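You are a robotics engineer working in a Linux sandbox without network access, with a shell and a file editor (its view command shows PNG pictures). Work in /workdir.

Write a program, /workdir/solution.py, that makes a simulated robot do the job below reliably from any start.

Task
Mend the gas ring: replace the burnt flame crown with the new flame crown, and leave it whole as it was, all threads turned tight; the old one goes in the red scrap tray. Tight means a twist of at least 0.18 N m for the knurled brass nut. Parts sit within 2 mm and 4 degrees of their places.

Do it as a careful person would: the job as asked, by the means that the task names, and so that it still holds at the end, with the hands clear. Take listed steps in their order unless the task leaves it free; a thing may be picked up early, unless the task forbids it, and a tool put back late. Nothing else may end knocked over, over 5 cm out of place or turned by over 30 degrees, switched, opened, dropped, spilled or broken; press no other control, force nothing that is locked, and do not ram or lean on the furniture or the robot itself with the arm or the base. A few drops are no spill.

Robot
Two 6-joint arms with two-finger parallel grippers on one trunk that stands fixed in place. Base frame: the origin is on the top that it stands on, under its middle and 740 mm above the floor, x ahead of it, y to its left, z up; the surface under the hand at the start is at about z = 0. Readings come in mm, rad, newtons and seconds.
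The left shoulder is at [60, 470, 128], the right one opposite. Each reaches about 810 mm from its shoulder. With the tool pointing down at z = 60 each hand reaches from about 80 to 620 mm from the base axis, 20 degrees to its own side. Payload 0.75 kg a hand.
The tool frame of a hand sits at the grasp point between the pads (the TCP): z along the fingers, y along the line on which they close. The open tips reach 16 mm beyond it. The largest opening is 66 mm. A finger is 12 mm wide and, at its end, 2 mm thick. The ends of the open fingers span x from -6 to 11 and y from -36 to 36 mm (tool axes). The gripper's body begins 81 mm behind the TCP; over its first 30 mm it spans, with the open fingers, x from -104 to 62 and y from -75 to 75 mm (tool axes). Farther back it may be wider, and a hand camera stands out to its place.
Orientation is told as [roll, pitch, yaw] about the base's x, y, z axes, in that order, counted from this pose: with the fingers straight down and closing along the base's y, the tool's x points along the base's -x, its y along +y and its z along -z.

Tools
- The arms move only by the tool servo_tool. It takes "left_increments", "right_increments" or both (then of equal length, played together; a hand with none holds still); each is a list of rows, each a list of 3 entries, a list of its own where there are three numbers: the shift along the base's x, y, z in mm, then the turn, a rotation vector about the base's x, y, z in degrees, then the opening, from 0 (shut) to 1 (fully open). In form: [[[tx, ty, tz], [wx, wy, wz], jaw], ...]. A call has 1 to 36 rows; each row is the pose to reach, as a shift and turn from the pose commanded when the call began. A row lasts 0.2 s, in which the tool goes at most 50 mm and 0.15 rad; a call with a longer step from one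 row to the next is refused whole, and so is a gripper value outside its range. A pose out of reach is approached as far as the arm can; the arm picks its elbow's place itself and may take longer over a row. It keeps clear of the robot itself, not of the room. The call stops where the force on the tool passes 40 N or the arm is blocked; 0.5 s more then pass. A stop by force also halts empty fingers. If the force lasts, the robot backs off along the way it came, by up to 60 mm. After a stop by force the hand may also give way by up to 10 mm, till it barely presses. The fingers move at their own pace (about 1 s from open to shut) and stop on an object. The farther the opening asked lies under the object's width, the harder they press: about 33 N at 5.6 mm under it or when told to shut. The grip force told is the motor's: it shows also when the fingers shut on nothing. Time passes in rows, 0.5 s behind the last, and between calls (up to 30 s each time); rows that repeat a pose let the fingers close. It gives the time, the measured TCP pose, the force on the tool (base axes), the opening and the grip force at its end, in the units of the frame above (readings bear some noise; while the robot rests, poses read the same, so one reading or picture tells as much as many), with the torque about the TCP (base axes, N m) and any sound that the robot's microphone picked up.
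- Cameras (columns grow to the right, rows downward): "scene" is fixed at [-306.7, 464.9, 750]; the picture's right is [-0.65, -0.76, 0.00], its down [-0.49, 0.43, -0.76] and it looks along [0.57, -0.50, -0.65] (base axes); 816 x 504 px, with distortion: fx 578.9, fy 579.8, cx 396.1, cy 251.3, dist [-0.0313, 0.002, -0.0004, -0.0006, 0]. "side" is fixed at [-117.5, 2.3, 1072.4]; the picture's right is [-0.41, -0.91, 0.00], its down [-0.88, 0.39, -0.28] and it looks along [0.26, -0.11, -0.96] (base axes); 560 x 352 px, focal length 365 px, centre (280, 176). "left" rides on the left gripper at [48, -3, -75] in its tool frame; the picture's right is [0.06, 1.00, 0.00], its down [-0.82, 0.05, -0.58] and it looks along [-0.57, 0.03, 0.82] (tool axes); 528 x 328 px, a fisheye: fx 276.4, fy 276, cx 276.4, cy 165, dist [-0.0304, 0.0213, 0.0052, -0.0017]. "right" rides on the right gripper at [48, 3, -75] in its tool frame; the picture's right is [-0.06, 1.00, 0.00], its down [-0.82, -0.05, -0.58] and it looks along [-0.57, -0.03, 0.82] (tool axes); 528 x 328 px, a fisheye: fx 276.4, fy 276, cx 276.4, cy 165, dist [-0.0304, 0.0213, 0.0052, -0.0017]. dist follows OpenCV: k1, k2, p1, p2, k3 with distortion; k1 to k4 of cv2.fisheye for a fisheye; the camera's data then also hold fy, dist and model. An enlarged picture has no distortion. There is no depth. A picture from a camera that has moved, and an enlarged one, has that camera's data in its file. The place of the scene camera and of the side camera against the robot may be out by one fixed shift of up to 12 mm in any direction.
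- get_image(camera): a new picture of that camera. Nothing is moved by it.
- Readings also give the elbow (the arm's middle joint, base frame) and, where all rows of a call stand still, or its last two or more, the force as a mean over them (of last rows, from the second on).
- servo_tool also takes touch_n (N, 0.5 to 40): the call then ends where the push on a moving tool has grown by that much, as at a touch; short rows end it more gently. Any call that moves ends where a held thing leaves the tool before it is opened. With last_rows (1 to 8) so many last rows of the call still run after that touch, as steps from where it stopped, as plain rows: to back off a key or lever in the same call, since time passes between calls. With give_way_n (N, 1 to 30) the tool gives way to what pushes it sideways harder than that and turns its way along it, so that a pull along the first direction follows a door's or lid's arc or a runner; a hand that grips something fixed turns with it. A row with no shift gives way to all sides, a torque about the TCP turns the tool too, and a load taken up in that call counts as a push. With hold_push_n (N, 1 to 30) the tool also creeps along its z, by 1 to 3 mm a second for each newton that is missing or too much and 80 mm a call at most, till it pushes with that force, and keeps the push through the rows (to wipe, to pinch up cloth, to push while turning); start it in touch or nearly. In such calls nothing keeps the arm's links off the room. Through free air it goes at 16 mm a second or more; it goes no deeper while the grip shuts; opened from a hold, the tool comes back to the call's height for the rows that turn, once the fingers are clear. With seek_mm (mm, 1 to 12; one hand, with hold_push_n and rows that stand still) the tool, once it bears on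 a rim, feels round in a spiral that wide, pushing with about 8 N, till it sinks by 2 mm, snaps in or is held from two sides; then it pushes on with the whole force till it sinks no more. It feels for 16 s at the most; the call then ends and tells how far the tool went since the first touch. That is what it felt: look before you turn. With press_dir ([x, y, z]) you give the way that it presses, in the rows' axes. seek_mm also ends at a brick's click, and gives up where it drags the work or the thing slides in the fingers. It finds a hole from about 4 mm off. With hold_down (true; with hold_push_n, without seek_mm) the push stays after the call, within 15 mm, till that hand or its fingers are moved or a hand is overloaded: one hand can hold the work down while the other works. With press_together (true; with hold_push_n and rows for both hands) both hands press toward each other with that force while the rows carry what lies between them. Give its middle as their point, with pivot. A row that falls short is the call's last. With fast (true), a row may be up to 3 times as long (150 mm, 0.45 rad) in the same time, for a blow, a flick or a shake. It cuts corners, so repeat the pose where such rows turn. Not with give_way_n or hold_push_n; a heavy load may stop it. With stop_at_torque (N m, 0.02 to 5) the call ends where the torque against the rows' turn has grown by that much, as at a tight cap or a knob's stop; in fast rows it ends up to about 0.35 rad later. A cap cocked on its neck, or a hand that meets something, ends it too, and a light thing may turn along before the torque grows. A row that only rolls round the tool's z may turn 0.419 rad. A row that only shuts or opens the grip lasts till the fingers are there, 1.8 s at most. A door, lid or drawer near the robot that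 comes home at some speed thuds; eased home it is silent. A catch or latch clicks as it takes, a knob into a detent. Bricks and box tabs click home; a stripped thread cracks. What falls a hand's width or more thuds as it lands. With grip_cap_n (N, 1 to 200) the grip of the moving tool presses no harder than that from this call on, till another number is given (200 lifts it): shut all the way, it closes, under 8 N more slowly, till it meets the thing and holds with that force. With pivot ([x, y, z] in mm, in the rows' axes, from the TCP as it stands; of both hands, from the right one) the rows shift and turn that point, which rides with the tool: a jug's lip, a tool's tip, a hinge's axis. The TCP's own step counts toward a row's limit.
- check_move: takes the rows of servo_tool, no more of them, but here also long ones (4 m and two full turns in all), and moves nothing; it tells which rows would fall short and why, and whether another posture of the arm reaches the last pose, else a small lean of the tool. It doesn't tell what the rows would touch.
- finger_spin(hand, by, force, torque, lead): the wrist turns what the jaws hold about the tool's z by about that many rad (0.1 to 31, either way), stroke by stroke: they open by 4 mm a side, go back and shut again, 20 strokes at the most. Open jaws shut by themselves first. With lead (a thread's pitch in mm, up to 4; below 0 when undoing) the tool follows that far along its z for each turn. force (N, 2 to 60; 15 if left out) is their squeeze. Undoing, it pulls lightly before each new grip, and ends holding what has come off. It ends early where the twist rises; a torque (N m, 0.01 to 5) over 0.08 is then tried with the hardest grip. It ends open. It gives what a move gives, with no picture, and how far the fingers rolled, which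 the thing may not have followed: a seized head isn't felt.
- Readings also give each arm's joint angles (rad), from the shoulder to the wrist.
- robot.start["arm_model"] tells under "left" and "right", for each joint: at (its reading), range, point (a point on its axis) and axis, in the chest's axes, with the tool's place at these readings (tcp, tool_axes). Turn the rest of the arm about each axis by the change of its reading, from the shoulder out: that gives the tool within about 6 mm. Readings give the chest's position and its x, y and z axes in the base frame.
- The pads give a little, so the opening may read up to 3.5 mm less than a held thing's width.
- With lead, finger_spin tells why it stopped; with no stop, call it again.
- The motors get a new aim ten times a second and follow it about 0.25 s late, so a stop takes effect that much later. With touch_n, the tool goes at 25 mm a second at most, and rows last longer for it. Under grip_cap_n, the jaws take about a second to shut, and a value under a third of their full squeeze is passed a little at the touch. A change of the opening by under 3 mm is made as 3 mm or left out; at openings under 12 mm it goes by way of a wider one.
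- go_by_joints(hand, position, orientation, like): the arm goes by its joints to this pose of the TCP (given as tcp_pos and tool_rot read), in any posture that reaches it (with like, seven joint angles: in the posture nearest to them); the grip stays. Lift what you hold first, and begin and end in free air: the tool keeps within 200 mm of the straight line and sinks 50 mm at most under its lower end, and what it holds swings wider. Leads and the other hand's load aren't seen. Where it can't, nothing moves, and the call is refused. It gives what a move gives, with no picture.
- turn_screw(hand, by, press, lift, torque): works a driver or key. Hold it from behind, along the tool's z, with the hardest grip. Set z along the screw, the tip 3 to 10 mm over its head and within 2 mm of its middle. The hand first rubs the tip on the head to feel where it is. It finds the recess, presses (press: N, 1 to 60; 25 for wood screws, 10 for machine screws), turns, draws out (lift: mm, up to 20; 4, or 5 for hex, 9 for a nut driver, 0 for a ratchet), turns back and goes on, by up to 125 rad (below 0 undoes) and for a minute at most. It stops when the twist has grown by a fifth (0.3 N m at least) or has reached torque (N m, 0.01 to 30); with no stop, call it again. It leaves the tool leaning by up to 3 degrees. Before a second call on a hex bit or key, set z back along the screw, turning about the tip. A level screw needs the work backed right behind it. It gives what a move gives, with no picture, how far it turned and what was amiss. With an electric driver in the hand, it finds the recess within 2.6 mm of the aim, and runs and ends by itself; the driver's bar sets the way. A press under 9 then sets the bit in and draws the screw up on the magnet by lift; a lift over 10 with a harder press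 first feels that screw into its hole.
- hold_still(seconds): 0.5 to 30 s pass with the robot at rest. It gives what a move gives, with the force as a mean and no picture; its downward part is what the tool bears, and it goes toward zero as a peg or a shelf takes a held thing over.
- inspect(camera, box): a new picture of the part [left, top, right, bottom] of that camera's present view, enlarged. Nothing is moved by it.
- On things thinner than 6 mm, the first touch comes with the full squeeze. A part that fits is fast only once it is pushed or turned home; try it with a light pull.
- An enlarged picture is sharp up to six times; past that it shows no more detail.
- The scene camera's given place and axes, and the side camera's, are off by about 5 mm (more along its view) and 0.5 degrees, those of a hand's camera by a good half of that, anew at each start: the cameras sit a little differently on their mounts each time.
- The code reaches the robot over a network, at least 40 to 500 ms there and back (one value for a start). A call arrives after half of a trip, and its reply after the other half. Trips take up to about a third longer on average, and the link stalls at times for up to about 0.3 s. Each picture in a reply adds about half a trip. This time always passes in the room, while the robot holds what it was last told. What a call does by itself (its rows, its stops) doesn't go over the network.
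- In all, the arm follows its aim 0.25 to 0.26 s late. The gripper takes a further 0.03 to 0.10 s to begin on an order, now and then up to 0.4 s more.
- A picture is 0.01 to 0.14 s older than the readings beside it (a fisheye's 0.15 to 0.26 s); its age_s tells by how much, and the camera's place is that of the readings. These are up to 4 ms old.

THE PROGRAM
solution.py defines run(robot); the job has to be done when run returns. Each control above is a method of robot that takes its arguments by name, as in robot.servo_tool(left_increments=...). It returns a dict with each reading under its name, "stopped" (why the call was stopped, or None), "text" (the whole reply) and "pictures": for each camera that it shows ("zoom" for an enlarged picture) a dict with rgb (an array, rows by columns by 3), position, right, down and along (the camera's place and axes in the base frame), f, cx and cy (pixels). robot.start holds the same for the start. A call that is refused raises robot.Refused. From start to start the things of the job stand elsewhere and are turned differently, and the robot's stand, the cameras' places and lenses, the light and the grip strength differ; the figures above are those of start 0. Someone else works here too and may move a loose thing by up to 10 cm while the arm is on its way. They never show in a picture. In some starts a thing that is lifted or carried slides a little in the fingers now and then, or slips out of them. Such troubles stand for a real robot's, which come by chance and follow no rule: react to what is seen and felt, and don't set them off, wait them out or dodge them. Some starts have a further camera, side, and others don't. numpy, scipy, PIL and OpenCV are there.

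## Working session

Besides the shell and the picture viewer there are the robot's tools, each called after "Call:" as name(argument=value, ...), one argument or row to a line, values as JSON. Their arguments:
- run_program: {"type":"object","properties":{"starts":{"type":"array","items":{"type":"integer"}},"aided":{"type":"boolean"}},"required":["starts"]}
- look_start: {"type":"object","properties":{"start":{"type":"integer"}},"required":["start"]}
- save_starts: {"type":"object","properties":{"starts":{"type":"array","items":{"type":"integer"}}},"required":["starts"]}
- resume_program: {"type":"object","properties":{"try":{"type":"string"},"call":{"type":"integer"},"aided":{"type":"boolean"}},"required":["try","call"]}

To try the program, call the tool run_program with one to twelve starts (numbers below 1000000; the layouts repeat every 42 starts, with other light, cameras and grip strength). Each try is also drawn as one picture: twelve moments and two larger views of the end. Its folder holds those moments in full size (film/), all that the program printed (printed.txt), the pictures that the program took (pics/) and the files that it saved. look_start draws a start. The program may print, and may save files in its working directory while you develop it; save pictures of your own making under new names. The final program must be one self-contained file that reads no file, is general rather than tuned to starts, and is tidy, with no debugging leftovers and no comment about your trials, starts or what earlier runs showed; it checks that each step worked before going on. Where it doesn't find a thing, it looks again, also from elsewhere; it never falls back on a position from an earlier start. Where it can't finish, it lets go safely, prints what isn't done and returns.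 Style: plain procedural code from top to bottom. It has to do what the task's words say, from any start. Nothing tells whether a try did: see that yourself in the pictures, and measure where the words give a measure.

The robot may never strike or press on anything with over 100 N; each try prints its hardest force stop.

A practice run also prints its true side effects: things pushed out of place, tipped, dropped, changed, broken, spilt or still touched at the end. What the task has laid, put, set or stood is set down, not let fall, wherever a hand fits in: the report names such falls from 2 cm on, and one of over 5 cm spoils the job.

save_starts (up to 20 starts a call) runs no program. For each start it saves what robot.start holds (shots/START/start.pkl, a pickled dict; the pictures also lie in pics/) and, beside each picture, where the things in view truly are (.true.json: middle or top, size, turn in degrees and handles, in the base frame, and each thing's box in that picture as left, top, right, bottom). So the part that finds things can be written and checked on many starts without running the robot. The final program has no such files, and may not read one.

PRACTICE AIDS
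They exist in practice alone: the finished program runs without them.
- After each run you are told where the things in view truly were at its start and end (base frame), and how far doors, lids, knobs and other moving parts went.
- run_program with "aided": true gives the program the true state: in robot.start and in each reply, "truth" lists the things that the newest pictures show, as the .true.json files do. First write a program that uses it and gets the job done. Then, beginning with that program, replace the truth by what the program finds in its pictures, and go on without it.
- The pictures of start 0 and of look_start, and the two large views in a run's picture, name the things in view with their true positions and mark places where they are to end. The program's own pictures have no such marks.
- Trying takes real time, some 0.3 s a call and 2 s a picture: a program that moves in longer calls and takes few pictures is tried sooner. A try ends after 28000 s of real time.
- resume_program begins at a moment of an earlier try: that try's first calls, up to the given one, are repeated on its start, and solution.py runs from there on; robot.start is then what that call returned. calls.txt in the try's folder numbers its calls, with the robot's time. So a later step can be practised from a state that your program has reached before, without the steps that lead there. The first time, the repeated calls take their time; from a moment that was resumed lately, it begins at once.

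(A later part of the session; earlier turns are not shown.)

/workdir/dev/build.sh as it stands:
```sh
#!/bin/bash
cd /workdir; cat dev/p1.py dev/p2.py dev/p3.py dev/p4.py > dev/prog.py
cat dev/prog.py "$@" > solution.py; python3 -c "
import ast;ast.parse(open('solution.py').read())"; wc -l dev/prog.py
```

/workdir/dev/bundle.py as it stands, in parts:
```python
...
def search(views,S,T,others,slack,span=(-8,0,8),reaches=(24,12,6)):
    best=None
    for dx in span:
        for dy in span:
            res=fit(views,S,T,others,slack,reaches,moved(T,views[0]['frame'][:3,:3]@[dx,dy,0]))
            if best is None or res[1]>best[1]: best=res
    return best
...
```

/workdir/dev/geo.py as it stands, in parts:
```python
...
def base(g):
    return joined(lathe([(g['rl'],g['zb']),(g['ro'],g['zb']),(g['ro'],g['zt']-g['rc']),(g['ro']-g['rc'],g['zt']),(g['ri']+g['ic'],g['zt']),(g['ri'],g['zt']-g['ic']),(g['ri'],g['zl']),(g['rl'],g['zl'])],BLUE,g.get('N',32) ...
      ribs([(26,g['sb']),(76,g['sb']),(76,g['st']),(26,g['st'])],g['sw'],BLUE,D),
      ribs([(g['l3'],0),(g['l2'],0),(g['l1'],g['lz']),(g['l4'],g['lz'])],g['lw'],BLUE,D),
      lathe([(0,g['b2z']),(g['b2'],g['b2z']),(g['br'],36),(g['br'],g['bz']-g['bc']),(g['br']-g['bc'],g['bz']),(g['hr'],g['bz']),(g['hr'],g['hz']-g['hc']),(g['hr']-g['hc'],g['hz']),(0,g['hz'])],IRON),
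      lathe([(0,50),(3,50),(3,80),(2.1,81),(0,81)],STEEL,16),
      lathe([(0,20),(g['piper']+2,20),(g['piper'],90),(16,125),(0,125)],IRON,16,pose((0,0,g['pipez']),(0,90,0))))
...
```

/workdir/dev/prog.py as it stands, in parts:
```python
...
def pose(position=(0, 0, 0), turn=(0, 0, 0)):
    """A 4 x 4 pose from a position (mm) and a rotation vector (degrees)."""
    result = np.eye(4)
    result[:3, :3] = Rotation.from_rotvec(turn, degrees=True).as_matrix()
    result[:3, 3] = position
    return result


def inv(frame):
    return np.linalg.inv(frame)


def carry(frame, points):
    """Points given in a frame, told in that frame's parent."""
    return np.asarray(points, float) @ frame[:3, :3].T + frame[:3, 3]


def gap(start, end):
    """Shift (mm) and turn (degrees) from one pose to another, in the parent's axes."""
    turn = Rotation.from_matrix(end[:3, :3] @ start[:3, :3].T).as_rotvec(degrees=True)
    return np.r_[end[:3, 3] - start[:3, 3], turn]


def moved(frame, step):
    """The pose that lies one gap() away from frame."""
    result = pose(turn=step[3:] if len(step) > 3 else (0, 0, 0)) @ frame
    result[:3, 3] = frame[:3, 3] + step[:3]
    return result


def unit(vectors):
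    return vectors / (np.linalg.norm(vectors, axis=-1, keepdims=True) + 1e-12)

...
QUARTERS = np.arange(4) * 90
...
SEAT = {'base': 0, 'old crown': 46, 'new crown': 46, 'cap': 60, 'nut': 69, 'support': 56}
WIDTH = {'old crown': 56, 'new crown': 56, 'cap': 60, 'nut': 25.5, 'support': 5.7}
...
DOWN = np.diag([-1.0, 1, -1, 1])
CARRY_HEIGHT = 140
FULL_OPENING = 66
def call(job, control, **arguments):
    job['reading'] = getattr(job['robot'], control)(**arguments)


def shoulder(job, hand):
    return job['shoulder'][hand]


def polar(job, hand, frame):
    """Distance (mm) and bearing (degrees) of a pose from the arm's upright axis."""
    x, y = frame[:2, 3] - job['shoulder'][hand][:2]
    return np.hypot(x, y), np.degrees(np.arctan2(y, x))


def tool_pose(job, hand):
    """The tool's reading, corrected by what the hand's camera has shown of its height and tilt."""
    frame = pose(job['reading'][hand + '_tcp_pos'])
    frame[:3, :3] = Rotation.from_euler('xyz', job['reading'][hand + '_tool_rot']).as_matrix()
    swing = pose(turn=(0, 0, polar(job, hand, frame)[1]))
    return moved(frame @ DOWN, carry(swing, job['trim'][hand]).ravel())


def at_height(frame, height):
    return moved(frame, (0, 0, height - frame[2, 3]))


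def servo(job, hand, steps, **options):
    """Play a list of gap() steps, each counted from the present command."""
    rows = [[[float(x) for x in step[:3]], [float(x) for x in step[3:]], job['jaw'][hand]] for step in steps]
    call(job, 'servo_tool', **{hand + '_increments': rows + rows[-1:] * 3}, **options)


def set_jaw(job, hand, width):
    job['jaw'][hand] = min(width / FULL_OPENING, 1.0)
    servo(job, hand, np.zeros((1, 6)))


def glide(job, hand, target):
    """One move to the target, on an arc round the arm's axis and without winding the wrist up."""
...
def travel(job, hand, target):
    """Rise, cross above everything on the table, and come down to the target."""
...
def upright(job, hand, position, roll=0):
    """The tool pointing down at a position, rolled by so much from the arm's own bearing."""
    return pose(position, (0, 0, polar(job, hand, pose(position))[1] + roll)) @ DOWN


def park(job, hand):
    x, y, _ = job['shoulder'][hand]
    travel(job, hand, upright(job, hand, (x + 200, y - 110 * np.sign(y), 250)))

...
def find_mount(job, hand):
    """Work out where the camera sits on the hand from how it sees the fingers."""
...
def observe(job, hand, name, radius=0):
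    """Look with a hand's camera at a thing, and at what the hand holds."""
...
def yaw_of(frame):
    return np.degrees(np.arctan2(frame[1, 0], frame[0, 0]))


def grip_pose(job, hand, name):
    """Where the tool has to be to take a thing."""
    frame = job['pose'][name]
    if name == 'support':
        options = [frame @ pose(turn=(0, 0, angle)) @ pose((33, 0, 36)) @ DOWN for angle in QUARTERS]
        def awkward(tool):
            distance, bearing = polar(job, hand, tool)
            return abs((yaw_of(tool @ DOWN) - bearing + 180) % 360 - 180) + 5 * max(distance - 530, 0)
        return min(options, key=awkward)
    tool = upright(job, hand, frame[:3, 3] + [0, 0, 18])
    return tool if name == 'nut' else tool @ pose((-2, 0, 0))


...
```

```bash
cd /workdir; python3 - <<'E'
s=open('dev/p4.py').read()
def swap(name,new,until=None):
    global s
    i=s.index('def '+name+'('); j=s.find('\n\n\ndef ',i); k=s.find('\n\n# ----',i)
    j=min(x for x in (j,k,len(s)) if x>0)
    s=s[:i]+new.strip('\n')+s[j:] if new else s[:i]+s[j:].lstrip('\n')
swap('shoulder','')
swap('servo','''
def servo(job, hand, steps, **options):
    """Play a list of gap() steps, each counted from the present command, and let the arm come to rest."""
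    rows = [[[float(x) for x in step[:3]], [float(x) for x in step[3:]], job['jaw'][hand]] for step in steps]
    call(job, 'servo_tool', **{hand + '_increments': rows + rows[-1:] * 2}, **options)
    job['roll axis'][hand] = carry(pose(turn=rows[-1][1]), job['roll axis'][hand])
''')
swap('settle','''
def swing(job, hand, shift):
    """A small shift made by wrist and shoulder alone, which stick far less than waist and elbow."""
    tool = tool_pose(job, hand)
    arm = (tool[:3, 3] - job['shoulder'][hand]) * [1, 1, 0]
    lift = np.dot(shift, tool[:3, 2]) / tool[2, 2] * UP
    turn = np.cross(tool[:3, 2], shift - lift) / HAND_LENGTH + np.cross(arm, lift) / (arm @ arm)
    return np.r_[shift, np.degrees(turn)]


def settle(job, hand, target, within):
    """Take up the joints' give and friction till the tool reads within so many mm of the target."""
    for _ in range(20):
        error = gap(tool_pose(job, hand), target)
        high = abs(error[2]) > within + 0.7
        if np.abs(error[:3]).max() > within + 2.5 or np.linalg.norm(error[3:]) > 0.8 + within / 2:
            glide(job, hand, target)
        elif high or np.hypot(*error[:2]) > within:
            servo(job, hand, [swing(job, hand, np.r_[error[:2], high * (error[2] + 0.7 * np.sign(error[2]))])])
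        else:
            return True
    return False
''')
swap('upright','''
def aimed(job, hand, point, roll=0, lean=0):
    """The tool with its fingertips at a point, rolled from the arm's own bearing and leaning away from its camera."""
    yaw = polar(job, hand, pose(point))[1] + roll
    return pose(point, (0, 0, yaw)) @ pose(turn=(0, -lean, 0)) @ DOWN @ pose((0, 0, -TIP))


def strain(job, hand, tool):
    """By how many mm the wrist would be too far out or too close in, at this pose or above it."""
    wrist = carry(at_height(tool, CARRY_HEIGHT), (0, 0, -HAND_LENGTH)) - job['shoulder'][hand]
    return max(np.linalg.norm(wrist) - 580, 150 - np.hypot(*wrist[:2]), 0)
''')
s=s.replace("upright(job, hand, (x + 200","aimed(job, hand, (x + 200")
s=s.replace("CARRY_HEIGHT = 140","UP = np.array([0.0, 0, 1])\nTIP = 16\nHAND_LENGTH = 200\nCARRY_HEIGHT = 135")
s=s[:s.index("def grip_pose")]+'''def roll_of(job, hand, tool):
    return (yaw_of(tool @ DOWN) - polar(job, hand, tool)[1] + 180) % 360 - 180


def easiest(job, hand, tools):
    return min(tools, key=lambda tool: abs(roll_of(job, hand, tool)) + 10 * strain(job, hand, tool))


def grip_pose(job, hand, name, lean=0):
    """Where the tool has to be to take a thing."""
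    frame = job['pose'][name]
    if name == 'support':
        return easiest(job, hand, [frame @ pose(turn=(0, 0, angle)) @ pose((33, 0, 36)) @ DOWN for angle in QUARTERS])
    tips = frame[:3, 3] + UP * (2.5 + lean / 15)
    if name == 'nut':
        return aimed(job, hand, tips)
    return easiest(job, hand, [aimed(job, hand, tips, roll, lean) @ pose((-2, 0, 0)) for roll in range(-120, 121, 30)])


def reach_round(job, hand, name, lean=0):
    """Bring the open fingers round a thing, looking again on the way down."""
    job['jaw'][hand] = 1.0
    travel(job, hand, at_height(grip_pose(job, hand, name, lean), CARRY_HEIGHT))
    observe(job, hand, name, 60)
    settle(job, hand, moved(grip_pose(job, hand, name, lean), (0, 0, 26)), 2)
    observe(job, hand, name)
    job['jaw'][hand] = min((WIDTH[name] + 14) / FULL_OPENING, 1.0)
    settle(job, hand, moved(grip_pose(job, hand, name, lean), (0, 0, 14)), 1)
    glide(job, hand, moved(grip_pose(job, hand, name, lean), (0, 0, 5)))
    settle(job, hand, grip_pose(job, hand, name, lean), 0.7)
    observe(job, hand, name)
    settle(job, hand, grip_pose(job, hand, name, lean), 0.7)


def take_hold(job, hand, name):
    set_jaw(job, hand, 0)
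    job['held'][hand] = name
    job['grip'][hand] = inv(tool_pose(job, hand)) @ job['pose'][name]
    if name in job['stack']:
        job['stack'].remove(name)


def lift(job, hand):
    start = tool_pose(job, hand)
    for _ in range(14):
        error = gap(tool_pose(job, hand), start)
        if error[2] < -24:
            break
        servo(job, hand, [np.r_[5 * UP, 0, 0, 0] + swing(job, hand, error[:3] * [0.7, 0.7, 0])])
    settle(job, hand, at_height(start, CARRY_HEIGHT), 4)


def pick(job, hand, name, lean=0):
    reach_round(job, hand, name, lean)
    on_ring = name in job['stack']
    take_hold(job, hand, name)
    lift(job, hand)
    observe(job, hand, 'base' if on_ring else None)


def sink(job, hand, target, free):
    """Lower the tool in short steps, steering while it is over `free` mm above the target, till it bears on something."""
    start = max(job['reading'][hand + '_wrist_force'][2], 1.5)
    for _ in range(30):
        error = gap(tool_pose(job, hand), target)
        steer = swing(job, hand, error[:3] * [0.8, 0.8, 0]) * (-error[2] > free)
        servo(job, hand, [np.r_[-2.5 * UP, 0, 0, 0] + steer])
        if job['reading'][hand + '_wrist_force'][2] > start + 5:
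            break
    return tool_pose(job, hand)[2, 3] - target[2, 3]


def let_go(job, hand):
    name = job['held'][hand]
    job['pose'][name] = tool_pose(job, hand) @ job['grip'][hand]
    servo(job, hand, [[0, 0, 4, 0, 0, 0]])
    set_jaw(job, hand, WIDTH[name] + 14)
    job['held'][hand] = None


def withdraw(job, hand):
    settle(job, hand, moved(tool_pose(job, hand), (0, 0, 35)), 4)
    set_jaw(job, hand, FULL_OPENING)


def carry_pose(job, hand, frame, turns):
    """The easiest tool pose that has the held thing at a pose, but for one of these turns about the upright."""
    return easiest(job, hand, [frame @ pose(turn=(0, 0, turn)) @ inv(job['grip'][hand]) for turn in turns])


def set_down(job, hand, position):
    name = job['held'][hand]
    travel(job, hand, moved(carry_pose(job, hand, pose(position), range(0, 360, 15)), (0, 0, 40)))
    observe(job, hand, None)
    target = carry_pose(job, hand, pose(position), range(0, 360, 15))
    settle(job, hand, moved(target, (0, 0, 10)), 3)
    sink(job, hand, target, 99)
    let_go(job, hand)
    withdraw(job, hand)
    if name != 'old crown':
        observe(job, hand, name, 20)


def seat_pose(job, hand):
    """The tool pose that has the held part in its place on the base."""
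    name = job['held'][hand]
    seat = job['pose']['base'] @ pose((0, 0, SEAT[name]))
    return carry_pose(job, hand, seat, range(0, 360, 90 if name == 'support' else 15))


def put_on(job, hand):
    name = job['held'][hand]
    entry = {'support': 6, 'new crown': 10, 'cap': 21, 'nut': 12}[name]
    travel(job, hand, at_height(seat_pose(job, hand), CARRY_HEIGHT))
    observe(job, hand, 'base', 40)
    settle(job, hand, moved(seat_pose(job, hand), (0, 0, entry + 14)), 1.5)
    observe(job, hand, 'base')
    settle(job, hand, moved(seat_pose(job, hand), (0, 0, entry + 5)), 0.8)
    observe(job, hand, 'base')
    settle(job, hand, moved(seat_pose(job, hand), (0, 0, entry + 3)), 0.4)
    sink(job, hand, seat_pose(job, hand), entry - 2)
    observe(job, hand, 'base')


def roll_wrist(job, hand, angle, rise=0, pace=22, **options):
    """Turn the last joint alone; a positive angle is anticlockwise from above."""
    axis = job['roll axis'][hand]
    servo(job, hand, np.linspace(0, np.r_[0, 0, rise, axis * angle], int(abs(angle) / pace) + 2)[1:], **options)


def find_roll_axis(job, hand):
    """The sagging tool isn't where it is commanded: learn the commanded axis from how free rolls wobble."""
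    job['roll axis'][hand] = -tool_pose(job, hand)[:3, 2]
    for roll, gain in ((150, 1), (0, 1), (-150, 0.5)):
        before = tool_pose(job, hand)
        roll_wrist(job, hand, roll - roll_of(job, hand, before))
        turn = (tool_pose(job, hand) @ inv(before))[:3, :3] - np.eye(3)
        job['roll axis'][hand] = unit(job['roll axis'][hand] - gain * np.linalg.pinv(turn, 0.1) @ turn @ before[:3, 2])


def round_nut(job, hand):
    """Centre the open fingers on the nut at the wrist's present roll."""
    roll = roll_of(job, hand, tool_pose(job, hand))
    settle(job, hand, aimed(job, hand, job['pose']['nut'][:3, 3] + 3.5 * UP, roll), 0.9)


def unscrew(job, hand):
    travel(job, hand, at_height(grip_pose(job, hand, 'nut'), CARRY_HEIGHT))
    observe(job, hand, 'nut', 60)
    settle(job, hand, at_height(grip_pose(job, hand, 'nut'), 125), 2)
    find_roll_axis(job, hand)
    settle(job, hand, aimed(job, hand, job['pose']['nut'][:3, 3] + 20 * UP, -150), 2)
    observe(job, hand, 'nut')
    set_jaw(job, hand, 38)
    for k in range(8):
        round_nut(job, hand)
        set_jaw(job, hand, 0)
        roll_wrist(job, hand, 300, 0.8)
        job['pose']['nut'][2, 3] += 0.8
        if k < 7:
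            set_jaw(job, hand, 38)
            roll_wrist(job, hand, -300)
    take_hold(job, hand, 'nut')
    lift(job, hand)
    observe(job, hand, 'base')


def screw_on(job, hand):
    pass


def free_spot(job, hand, name):
    size = {'base': 115, 'tray': 82, 'support': 75}
    blocks = [(frame[:2, 3], size.get(key, 30)) for key, frame in job['pose'].items() if key != name]
    blocks += [(carry(job['pose']['base'], (140, 0, 0))[:2], 35), (np.zeros(2), 70), (job['shoulder'][hand][:2], 130)]
    spots = np.mgrid[60:331:10, -440:441:10].reshape(2, -1).T
    room = np.min([np.linalg.norm(spots - centre, axis=1) - radius for centre, radius in blocks], 0)
    reach = np.linalg.norm(spots - job['shoulder'][hand][:2], axis=1)
    cost = np.linalg.norm(spots - job['pose']['base'][:2, 3], axis=1) + 20 * np.maximum(size.get(name, 35) + 30 - room, 0) + 20 * np.maximum(reach - 480, 0)
    return np.r_[spots[cost.argmin()], 0]


def choose_arm(job, name, goal):
    """The hand, and the least lean, with which a thing can be taken and brought to its goal."""
    hand = min(HANDS, key=lambda side: max(polar(job, side, job['pose'][key])[0] for key in (name, goal)))
    far = max((job['pose'][key] for key in (name, goal)), key=lambda frame: polar(job, hand, frame)[0])
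    return hand, min((0, 10, 20, 30, 40), key=lambda lean: lean + 5 * strain(job, hand, aimed(job, hand, far[:3, 3], 0, lean)))


def use(job, hand):
    if job['busy'] not in (None, hand):
        park(job, job['busy'])
    job['busy'] = hand


def mend(job):
    for hand in HANDS:
        park(job, hand)
        find_mount(job, hand)
    worker = choose_arm(job, 'base', 'base')[0]
    use(job, worker)
    pick(job, worker, 'support')
    set_down(job, worker, free_spot(job, worker, 'support'))
    unscrew(job, worker)
    set_down(job, worker, free_spot(job, worker, 'nut'))
    pick(job, worker, 'cap')
    set_down(job, worker, free_spot(job, worker, 'cap'))
    hand, lean = choose_arm(job, 'old crown', 'tray')
    use(job, hand)
    pick(job, hand, 'old crown', lean)
    travel(job, hand, at_height(carry_pose(job, hand, job['pose']['tray'], range(0, 360, 15)), CARRY_HEIGHT))
    observe(job, hand, 'tray', 60)
    set_down(job, hand, job['pose']['tray'][:3, 3] + 4 * UP)
    for name in ('new crown', 'cap', 'nut'):
        hand, lean = choose_arm(job, name, 'base')
        use(job, hand)
        pick(job, hand, name, lean)
        put_on(job, hand)
        let_go(job, hand)
        job['stack'].append(name)
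        withdraw(job, hand)
        observe(job, hand, name)


HANDS = ('left', 'right')


def run(robot):
    chest = np.array(robot.start['chest position'])
    job = {'robot': robot, 'reading': robot.start, 'mount': {}, 'pose': {}, 'grip': {}, 'busy': None,
           'shoulder': {hand: chest + robot.start['arm_model'][hand]['point'][1] for hand in HANDS},
           'trim': {hand: np.zeros((2, 3)) for hand in HANDS}, 'roll axis': dict.fromkeys(HANDS, UP),
           'jaw': dict.fromkeys(HANDS, 1.0), 'held': dict.fromkeys(HANDS),
           'stack': ['base', 'old crown', 'cap', 'nut', 'support']}
    mend(job)
'''
open('dev/p4.py','w').write(s)
E
cat > dev/ed.py <<'E'
class Ed:
    def __init__(s,p): s.p=p; s.s=open(p).read()
    def swap(e,name,new):
        s=e.s; i=s.index('\ndef '+name+'(')+1
        import re
        m=re.search(r'\n\n+(?=[^\s])',s[i:]); j=i+m.start() if m else len(s)
        e.s=s[:i]+new.strip('\n')+s[j:] if new else s[:i]+s[j:].lstrip('\n')
        if not e.s.endswith('\n'): e.s+='\n'
    def rep(e,a,b,n=1):
        assert e.s.count(a)>=1,('missing',a)
        assert n==0 or e.s.count(a)==n,('count',e.s.count(a),a)
        e.s=e.s.replace(a,b)
    def save(e): open(e.p,'w').write(e.s)
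E
cat > dev/lint.py <<'E'
import sys,dis,builtins,types
src=open(sys.argv[1]).read(); g={}; exec(compile(src,'x','exec'),g); used=set()
def walk(c):
    for i in dis.get_instructions(c):
        if i.opname in('LOAD_GLOBAL','LOAD_NAME'):
            used.add(i.argval)
            if i.argval not in g and not hasattr(builtins,i.argval): print('UNDEFINED',i.argval,'in',c.co_name)
    for k in c.co_consts:
        if isinstance(k,types.CodeType): walk(k)
walk(compile(src,'x','exec')); print('unused:',[k for k in g if k not in used and k[0]!='_'],'long lines:',[i+1 for i,l in enumerate(src.split('\n')) if len(l)>120])
E
echo 'python3 dev/lint.py dev/prog.py' >> dev/build.sh; dev/build.sh dev/debug.py
```

```text
724 dev/prog.py
unused: ['screw_on', 'run'] long lines: [93, 254, 439, 478, 551, 668, 676]
```

Call:
run_program(
  starts=[0,3,29],
  aided=true,
)

```text
start 0: the program ran to its end; ended at 116 s after 100 calls; force stops 0; side effects: gr nut is still touched; picture: runs/016_start0/film.png
truly, at the start (base frame, mm): cast iron gas ring middle [268.0, -57.0, 41.0], turned -117.0 degrees; new flame crown middle [196.0, 329.0, 7.0], turned 173.0 degrees; enamel burner cap middle [287.0, -21.0, 65.0], turned -117.0 degrees; pan support middle [287.0, -21.0, 75.0], turned -117.0 degrees; knurled brass nut middle [287.0, -21.0, 76.0], turned -117.0 degrees; burnt flame crown middle [287.0, -21.0, 53.0], turned -117.0 degrees; scrap top [304.0, -487.0, 4.0], turned -72.0 degrees; leaflet middle [534.0, -191.0, 133.0], turned -88.0 degrees; red scrap tray middle [304.0, -487.0, 13.0], turned -72.0 degrees
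truly, at the end (base frame, mm): cast iron gas ring middle [268.0, -57.0, 41.0], turned -117.0 degrees; new flame crown middle [196.0, 329.0, 7.0], turned 173.0 degrees; enamel burner cap middle [287.0, -21.0, 65.0], turned -117.0 degrees; pan support middle [89.0, -139.0, 19.0], turned -94.0 degrees; knurled brass nut middle [287.0, -21.0, 76.0], turned -117.0 degrees; burnt flame crown middle [287.0, -21.0, 53.0], turned -117.0 degrees; scrap top [304.0, -487.0, 4.0], turned -72.0 degrees; short mould end middle [360.0, 482.0, 35.0], turned 0.0 degrees; leaflet middle [534.0, -191.0, 133.0], turned -88.0 degrees; short mould end middle [360.0, 538.0, 35.0], turned 0.0 degrees; draining block middle [360.0, 510.0, 10.0], turned -90.0 degrees
= getattr(s._r, k)(**a); _D['n'] += 1; _note(r)
           ~~~~~~~~~~~~^^
Refused: row 1 steps farther than a row can; nothing moved

calls 99 cpu 4

start 3: the program ran to its end; ended at 1164 s after 747 calls; force stops 82, the hardest at 62 N; side effects: none; picture: runs/016_start3/film.png
truly, at the start (base frame, mm): cast iron gas ring middle [284.0, 66.0, 41.0], turned -62.0 degrees; new flame crown middle [213.0, 369.0, 7.0], turned -106.0 degrees; enamel burner cap middle [265.0, 102.0, 65.0], turned -62.0 degrees; pan support middle [265.0, 102.0, 75.0], turned -62.0 degrees; knurled brass nut middle [265.0, 102.0, 76.0], turned -62.0 degrees; burnt flame crown middle [265.0, 102.0, 53.0], turned -62.0 degrees; scrap top [461.0, -372.0, 4.0], turned -63.0 degrees; leaflet middle [574.0, 25.0, 133.0], turned -87.0 degrees; red scrap tray middle [461.0, -372.0, 13.0], turned -63.0 degrees
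truly, at the end (base frame, mm): cast iron gas ring middle [461.0, -370.0, 41.0], turned -97.0 degrees; new flame crown middle [261.0, 22.0, 7.0], turned -134.0 degrees; enamel burner cap middle [466.0, -331.0, 65.0], turned -172.0 degrees; pan support middle [61.0, 182.0, 19.0], turned -87.0 degrees; knurled brass nut middle [466.0, -330.0, 78.0], turned -58.0 degrees; burnt flame crown middle [466.0, -330.0, 53.0], turned -111.0 degrees; scrap top [508.0, -543.0, 4.0], turned -40.0 degrees; leaflet middle [589.0, 27.0, 133.0], turned -84.0 degrees; red scrap tray middle [508.0, -543.0, 13.0], turned -40.0 degrees
calls 747 cpu 15

start 29: the program ran to its end; ended at 530 s after 390 calls; force stops 42, the hardest at 54 N; side effects: none; picture: runs/016_start29/film.png
truly, at the start (base frame, mm): cast iron gas ring middle [322.0, -150.0, 41.0], turned -106.0 degrees; new flame crown middle [362.0, 368.0, 7.0], turned 100.0 degrees; enamel burner cap middle [333.0, -111.0, 65.0], turned -106.0 degrees; pan support middle [333.0, -111.0, 75.0], turned -106.0 degrees; knurled brass nut middle [333.0, -111.0, 76.0], turned -106.0 degrees; burnt flame crown middle [333.0, -111.0, 53.0], turned -106.0 degrees; scrap top [378.0, -397.0, 4.0], turned -67.0 degrees; leaflet middle [579.0, 7.0, 133.0], turned -92.0 degrees; red scrap tray middle [378.0, -397.0, 13.0], turned -67.0 degrees
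truly, at the end (base frame, mm): cast iron gas ring middle [405.0, -420.0, 41.0], turned -140.0 degrees; new flame crown middle [362.0, 368.0, 7.0], turned 100.0 degrees; enamel burner cap middle [436.0, -394.0, 65.0], turned 170.0 degrees; pan support middle [117.0, -167.0, 19.0], turned -102.0 degrees; knurled brass nut middle [435.0, -394.0, 76.0], turned 141.0 degrees; burnt flame crown middle [436.0, -395.0, 53.0], turned -167.0 degrees; scrap top [398.0, -564.0, 12.0], turned -90.0 degrees; short mould end middle [360.0, 582.0, 35.0], turned 0.0 degrees; draining block middle [360.0, 610.0, 10.0], turned -90.0 degrees; short mould end middle [360.0, 638.0, 35.0], turned 0.0 degrees; red scrap tray middle [397.0, -565.0, 21.0], turned -90.0 degrees; leaflet middle [579.0, 7.0, 133.0], turned -92.0 degrees
for start in starts),
                      ~~~^^^^^^^^^^^^^^^^^^^^^^^^^^^^^^^^^^^^^^^^^^^^^^^^^^^^^^^^^^^^^^^^^^^^^^^^^^^^^^^^^^^^^^^^^^^^^^^
                          key=lambda result: result[1])
                          ^^^^^^^^^^^^^^^^^^^^^^^^^^^^^
ValueError: max() iterable argument is empty

calls 390 cpu 9
```

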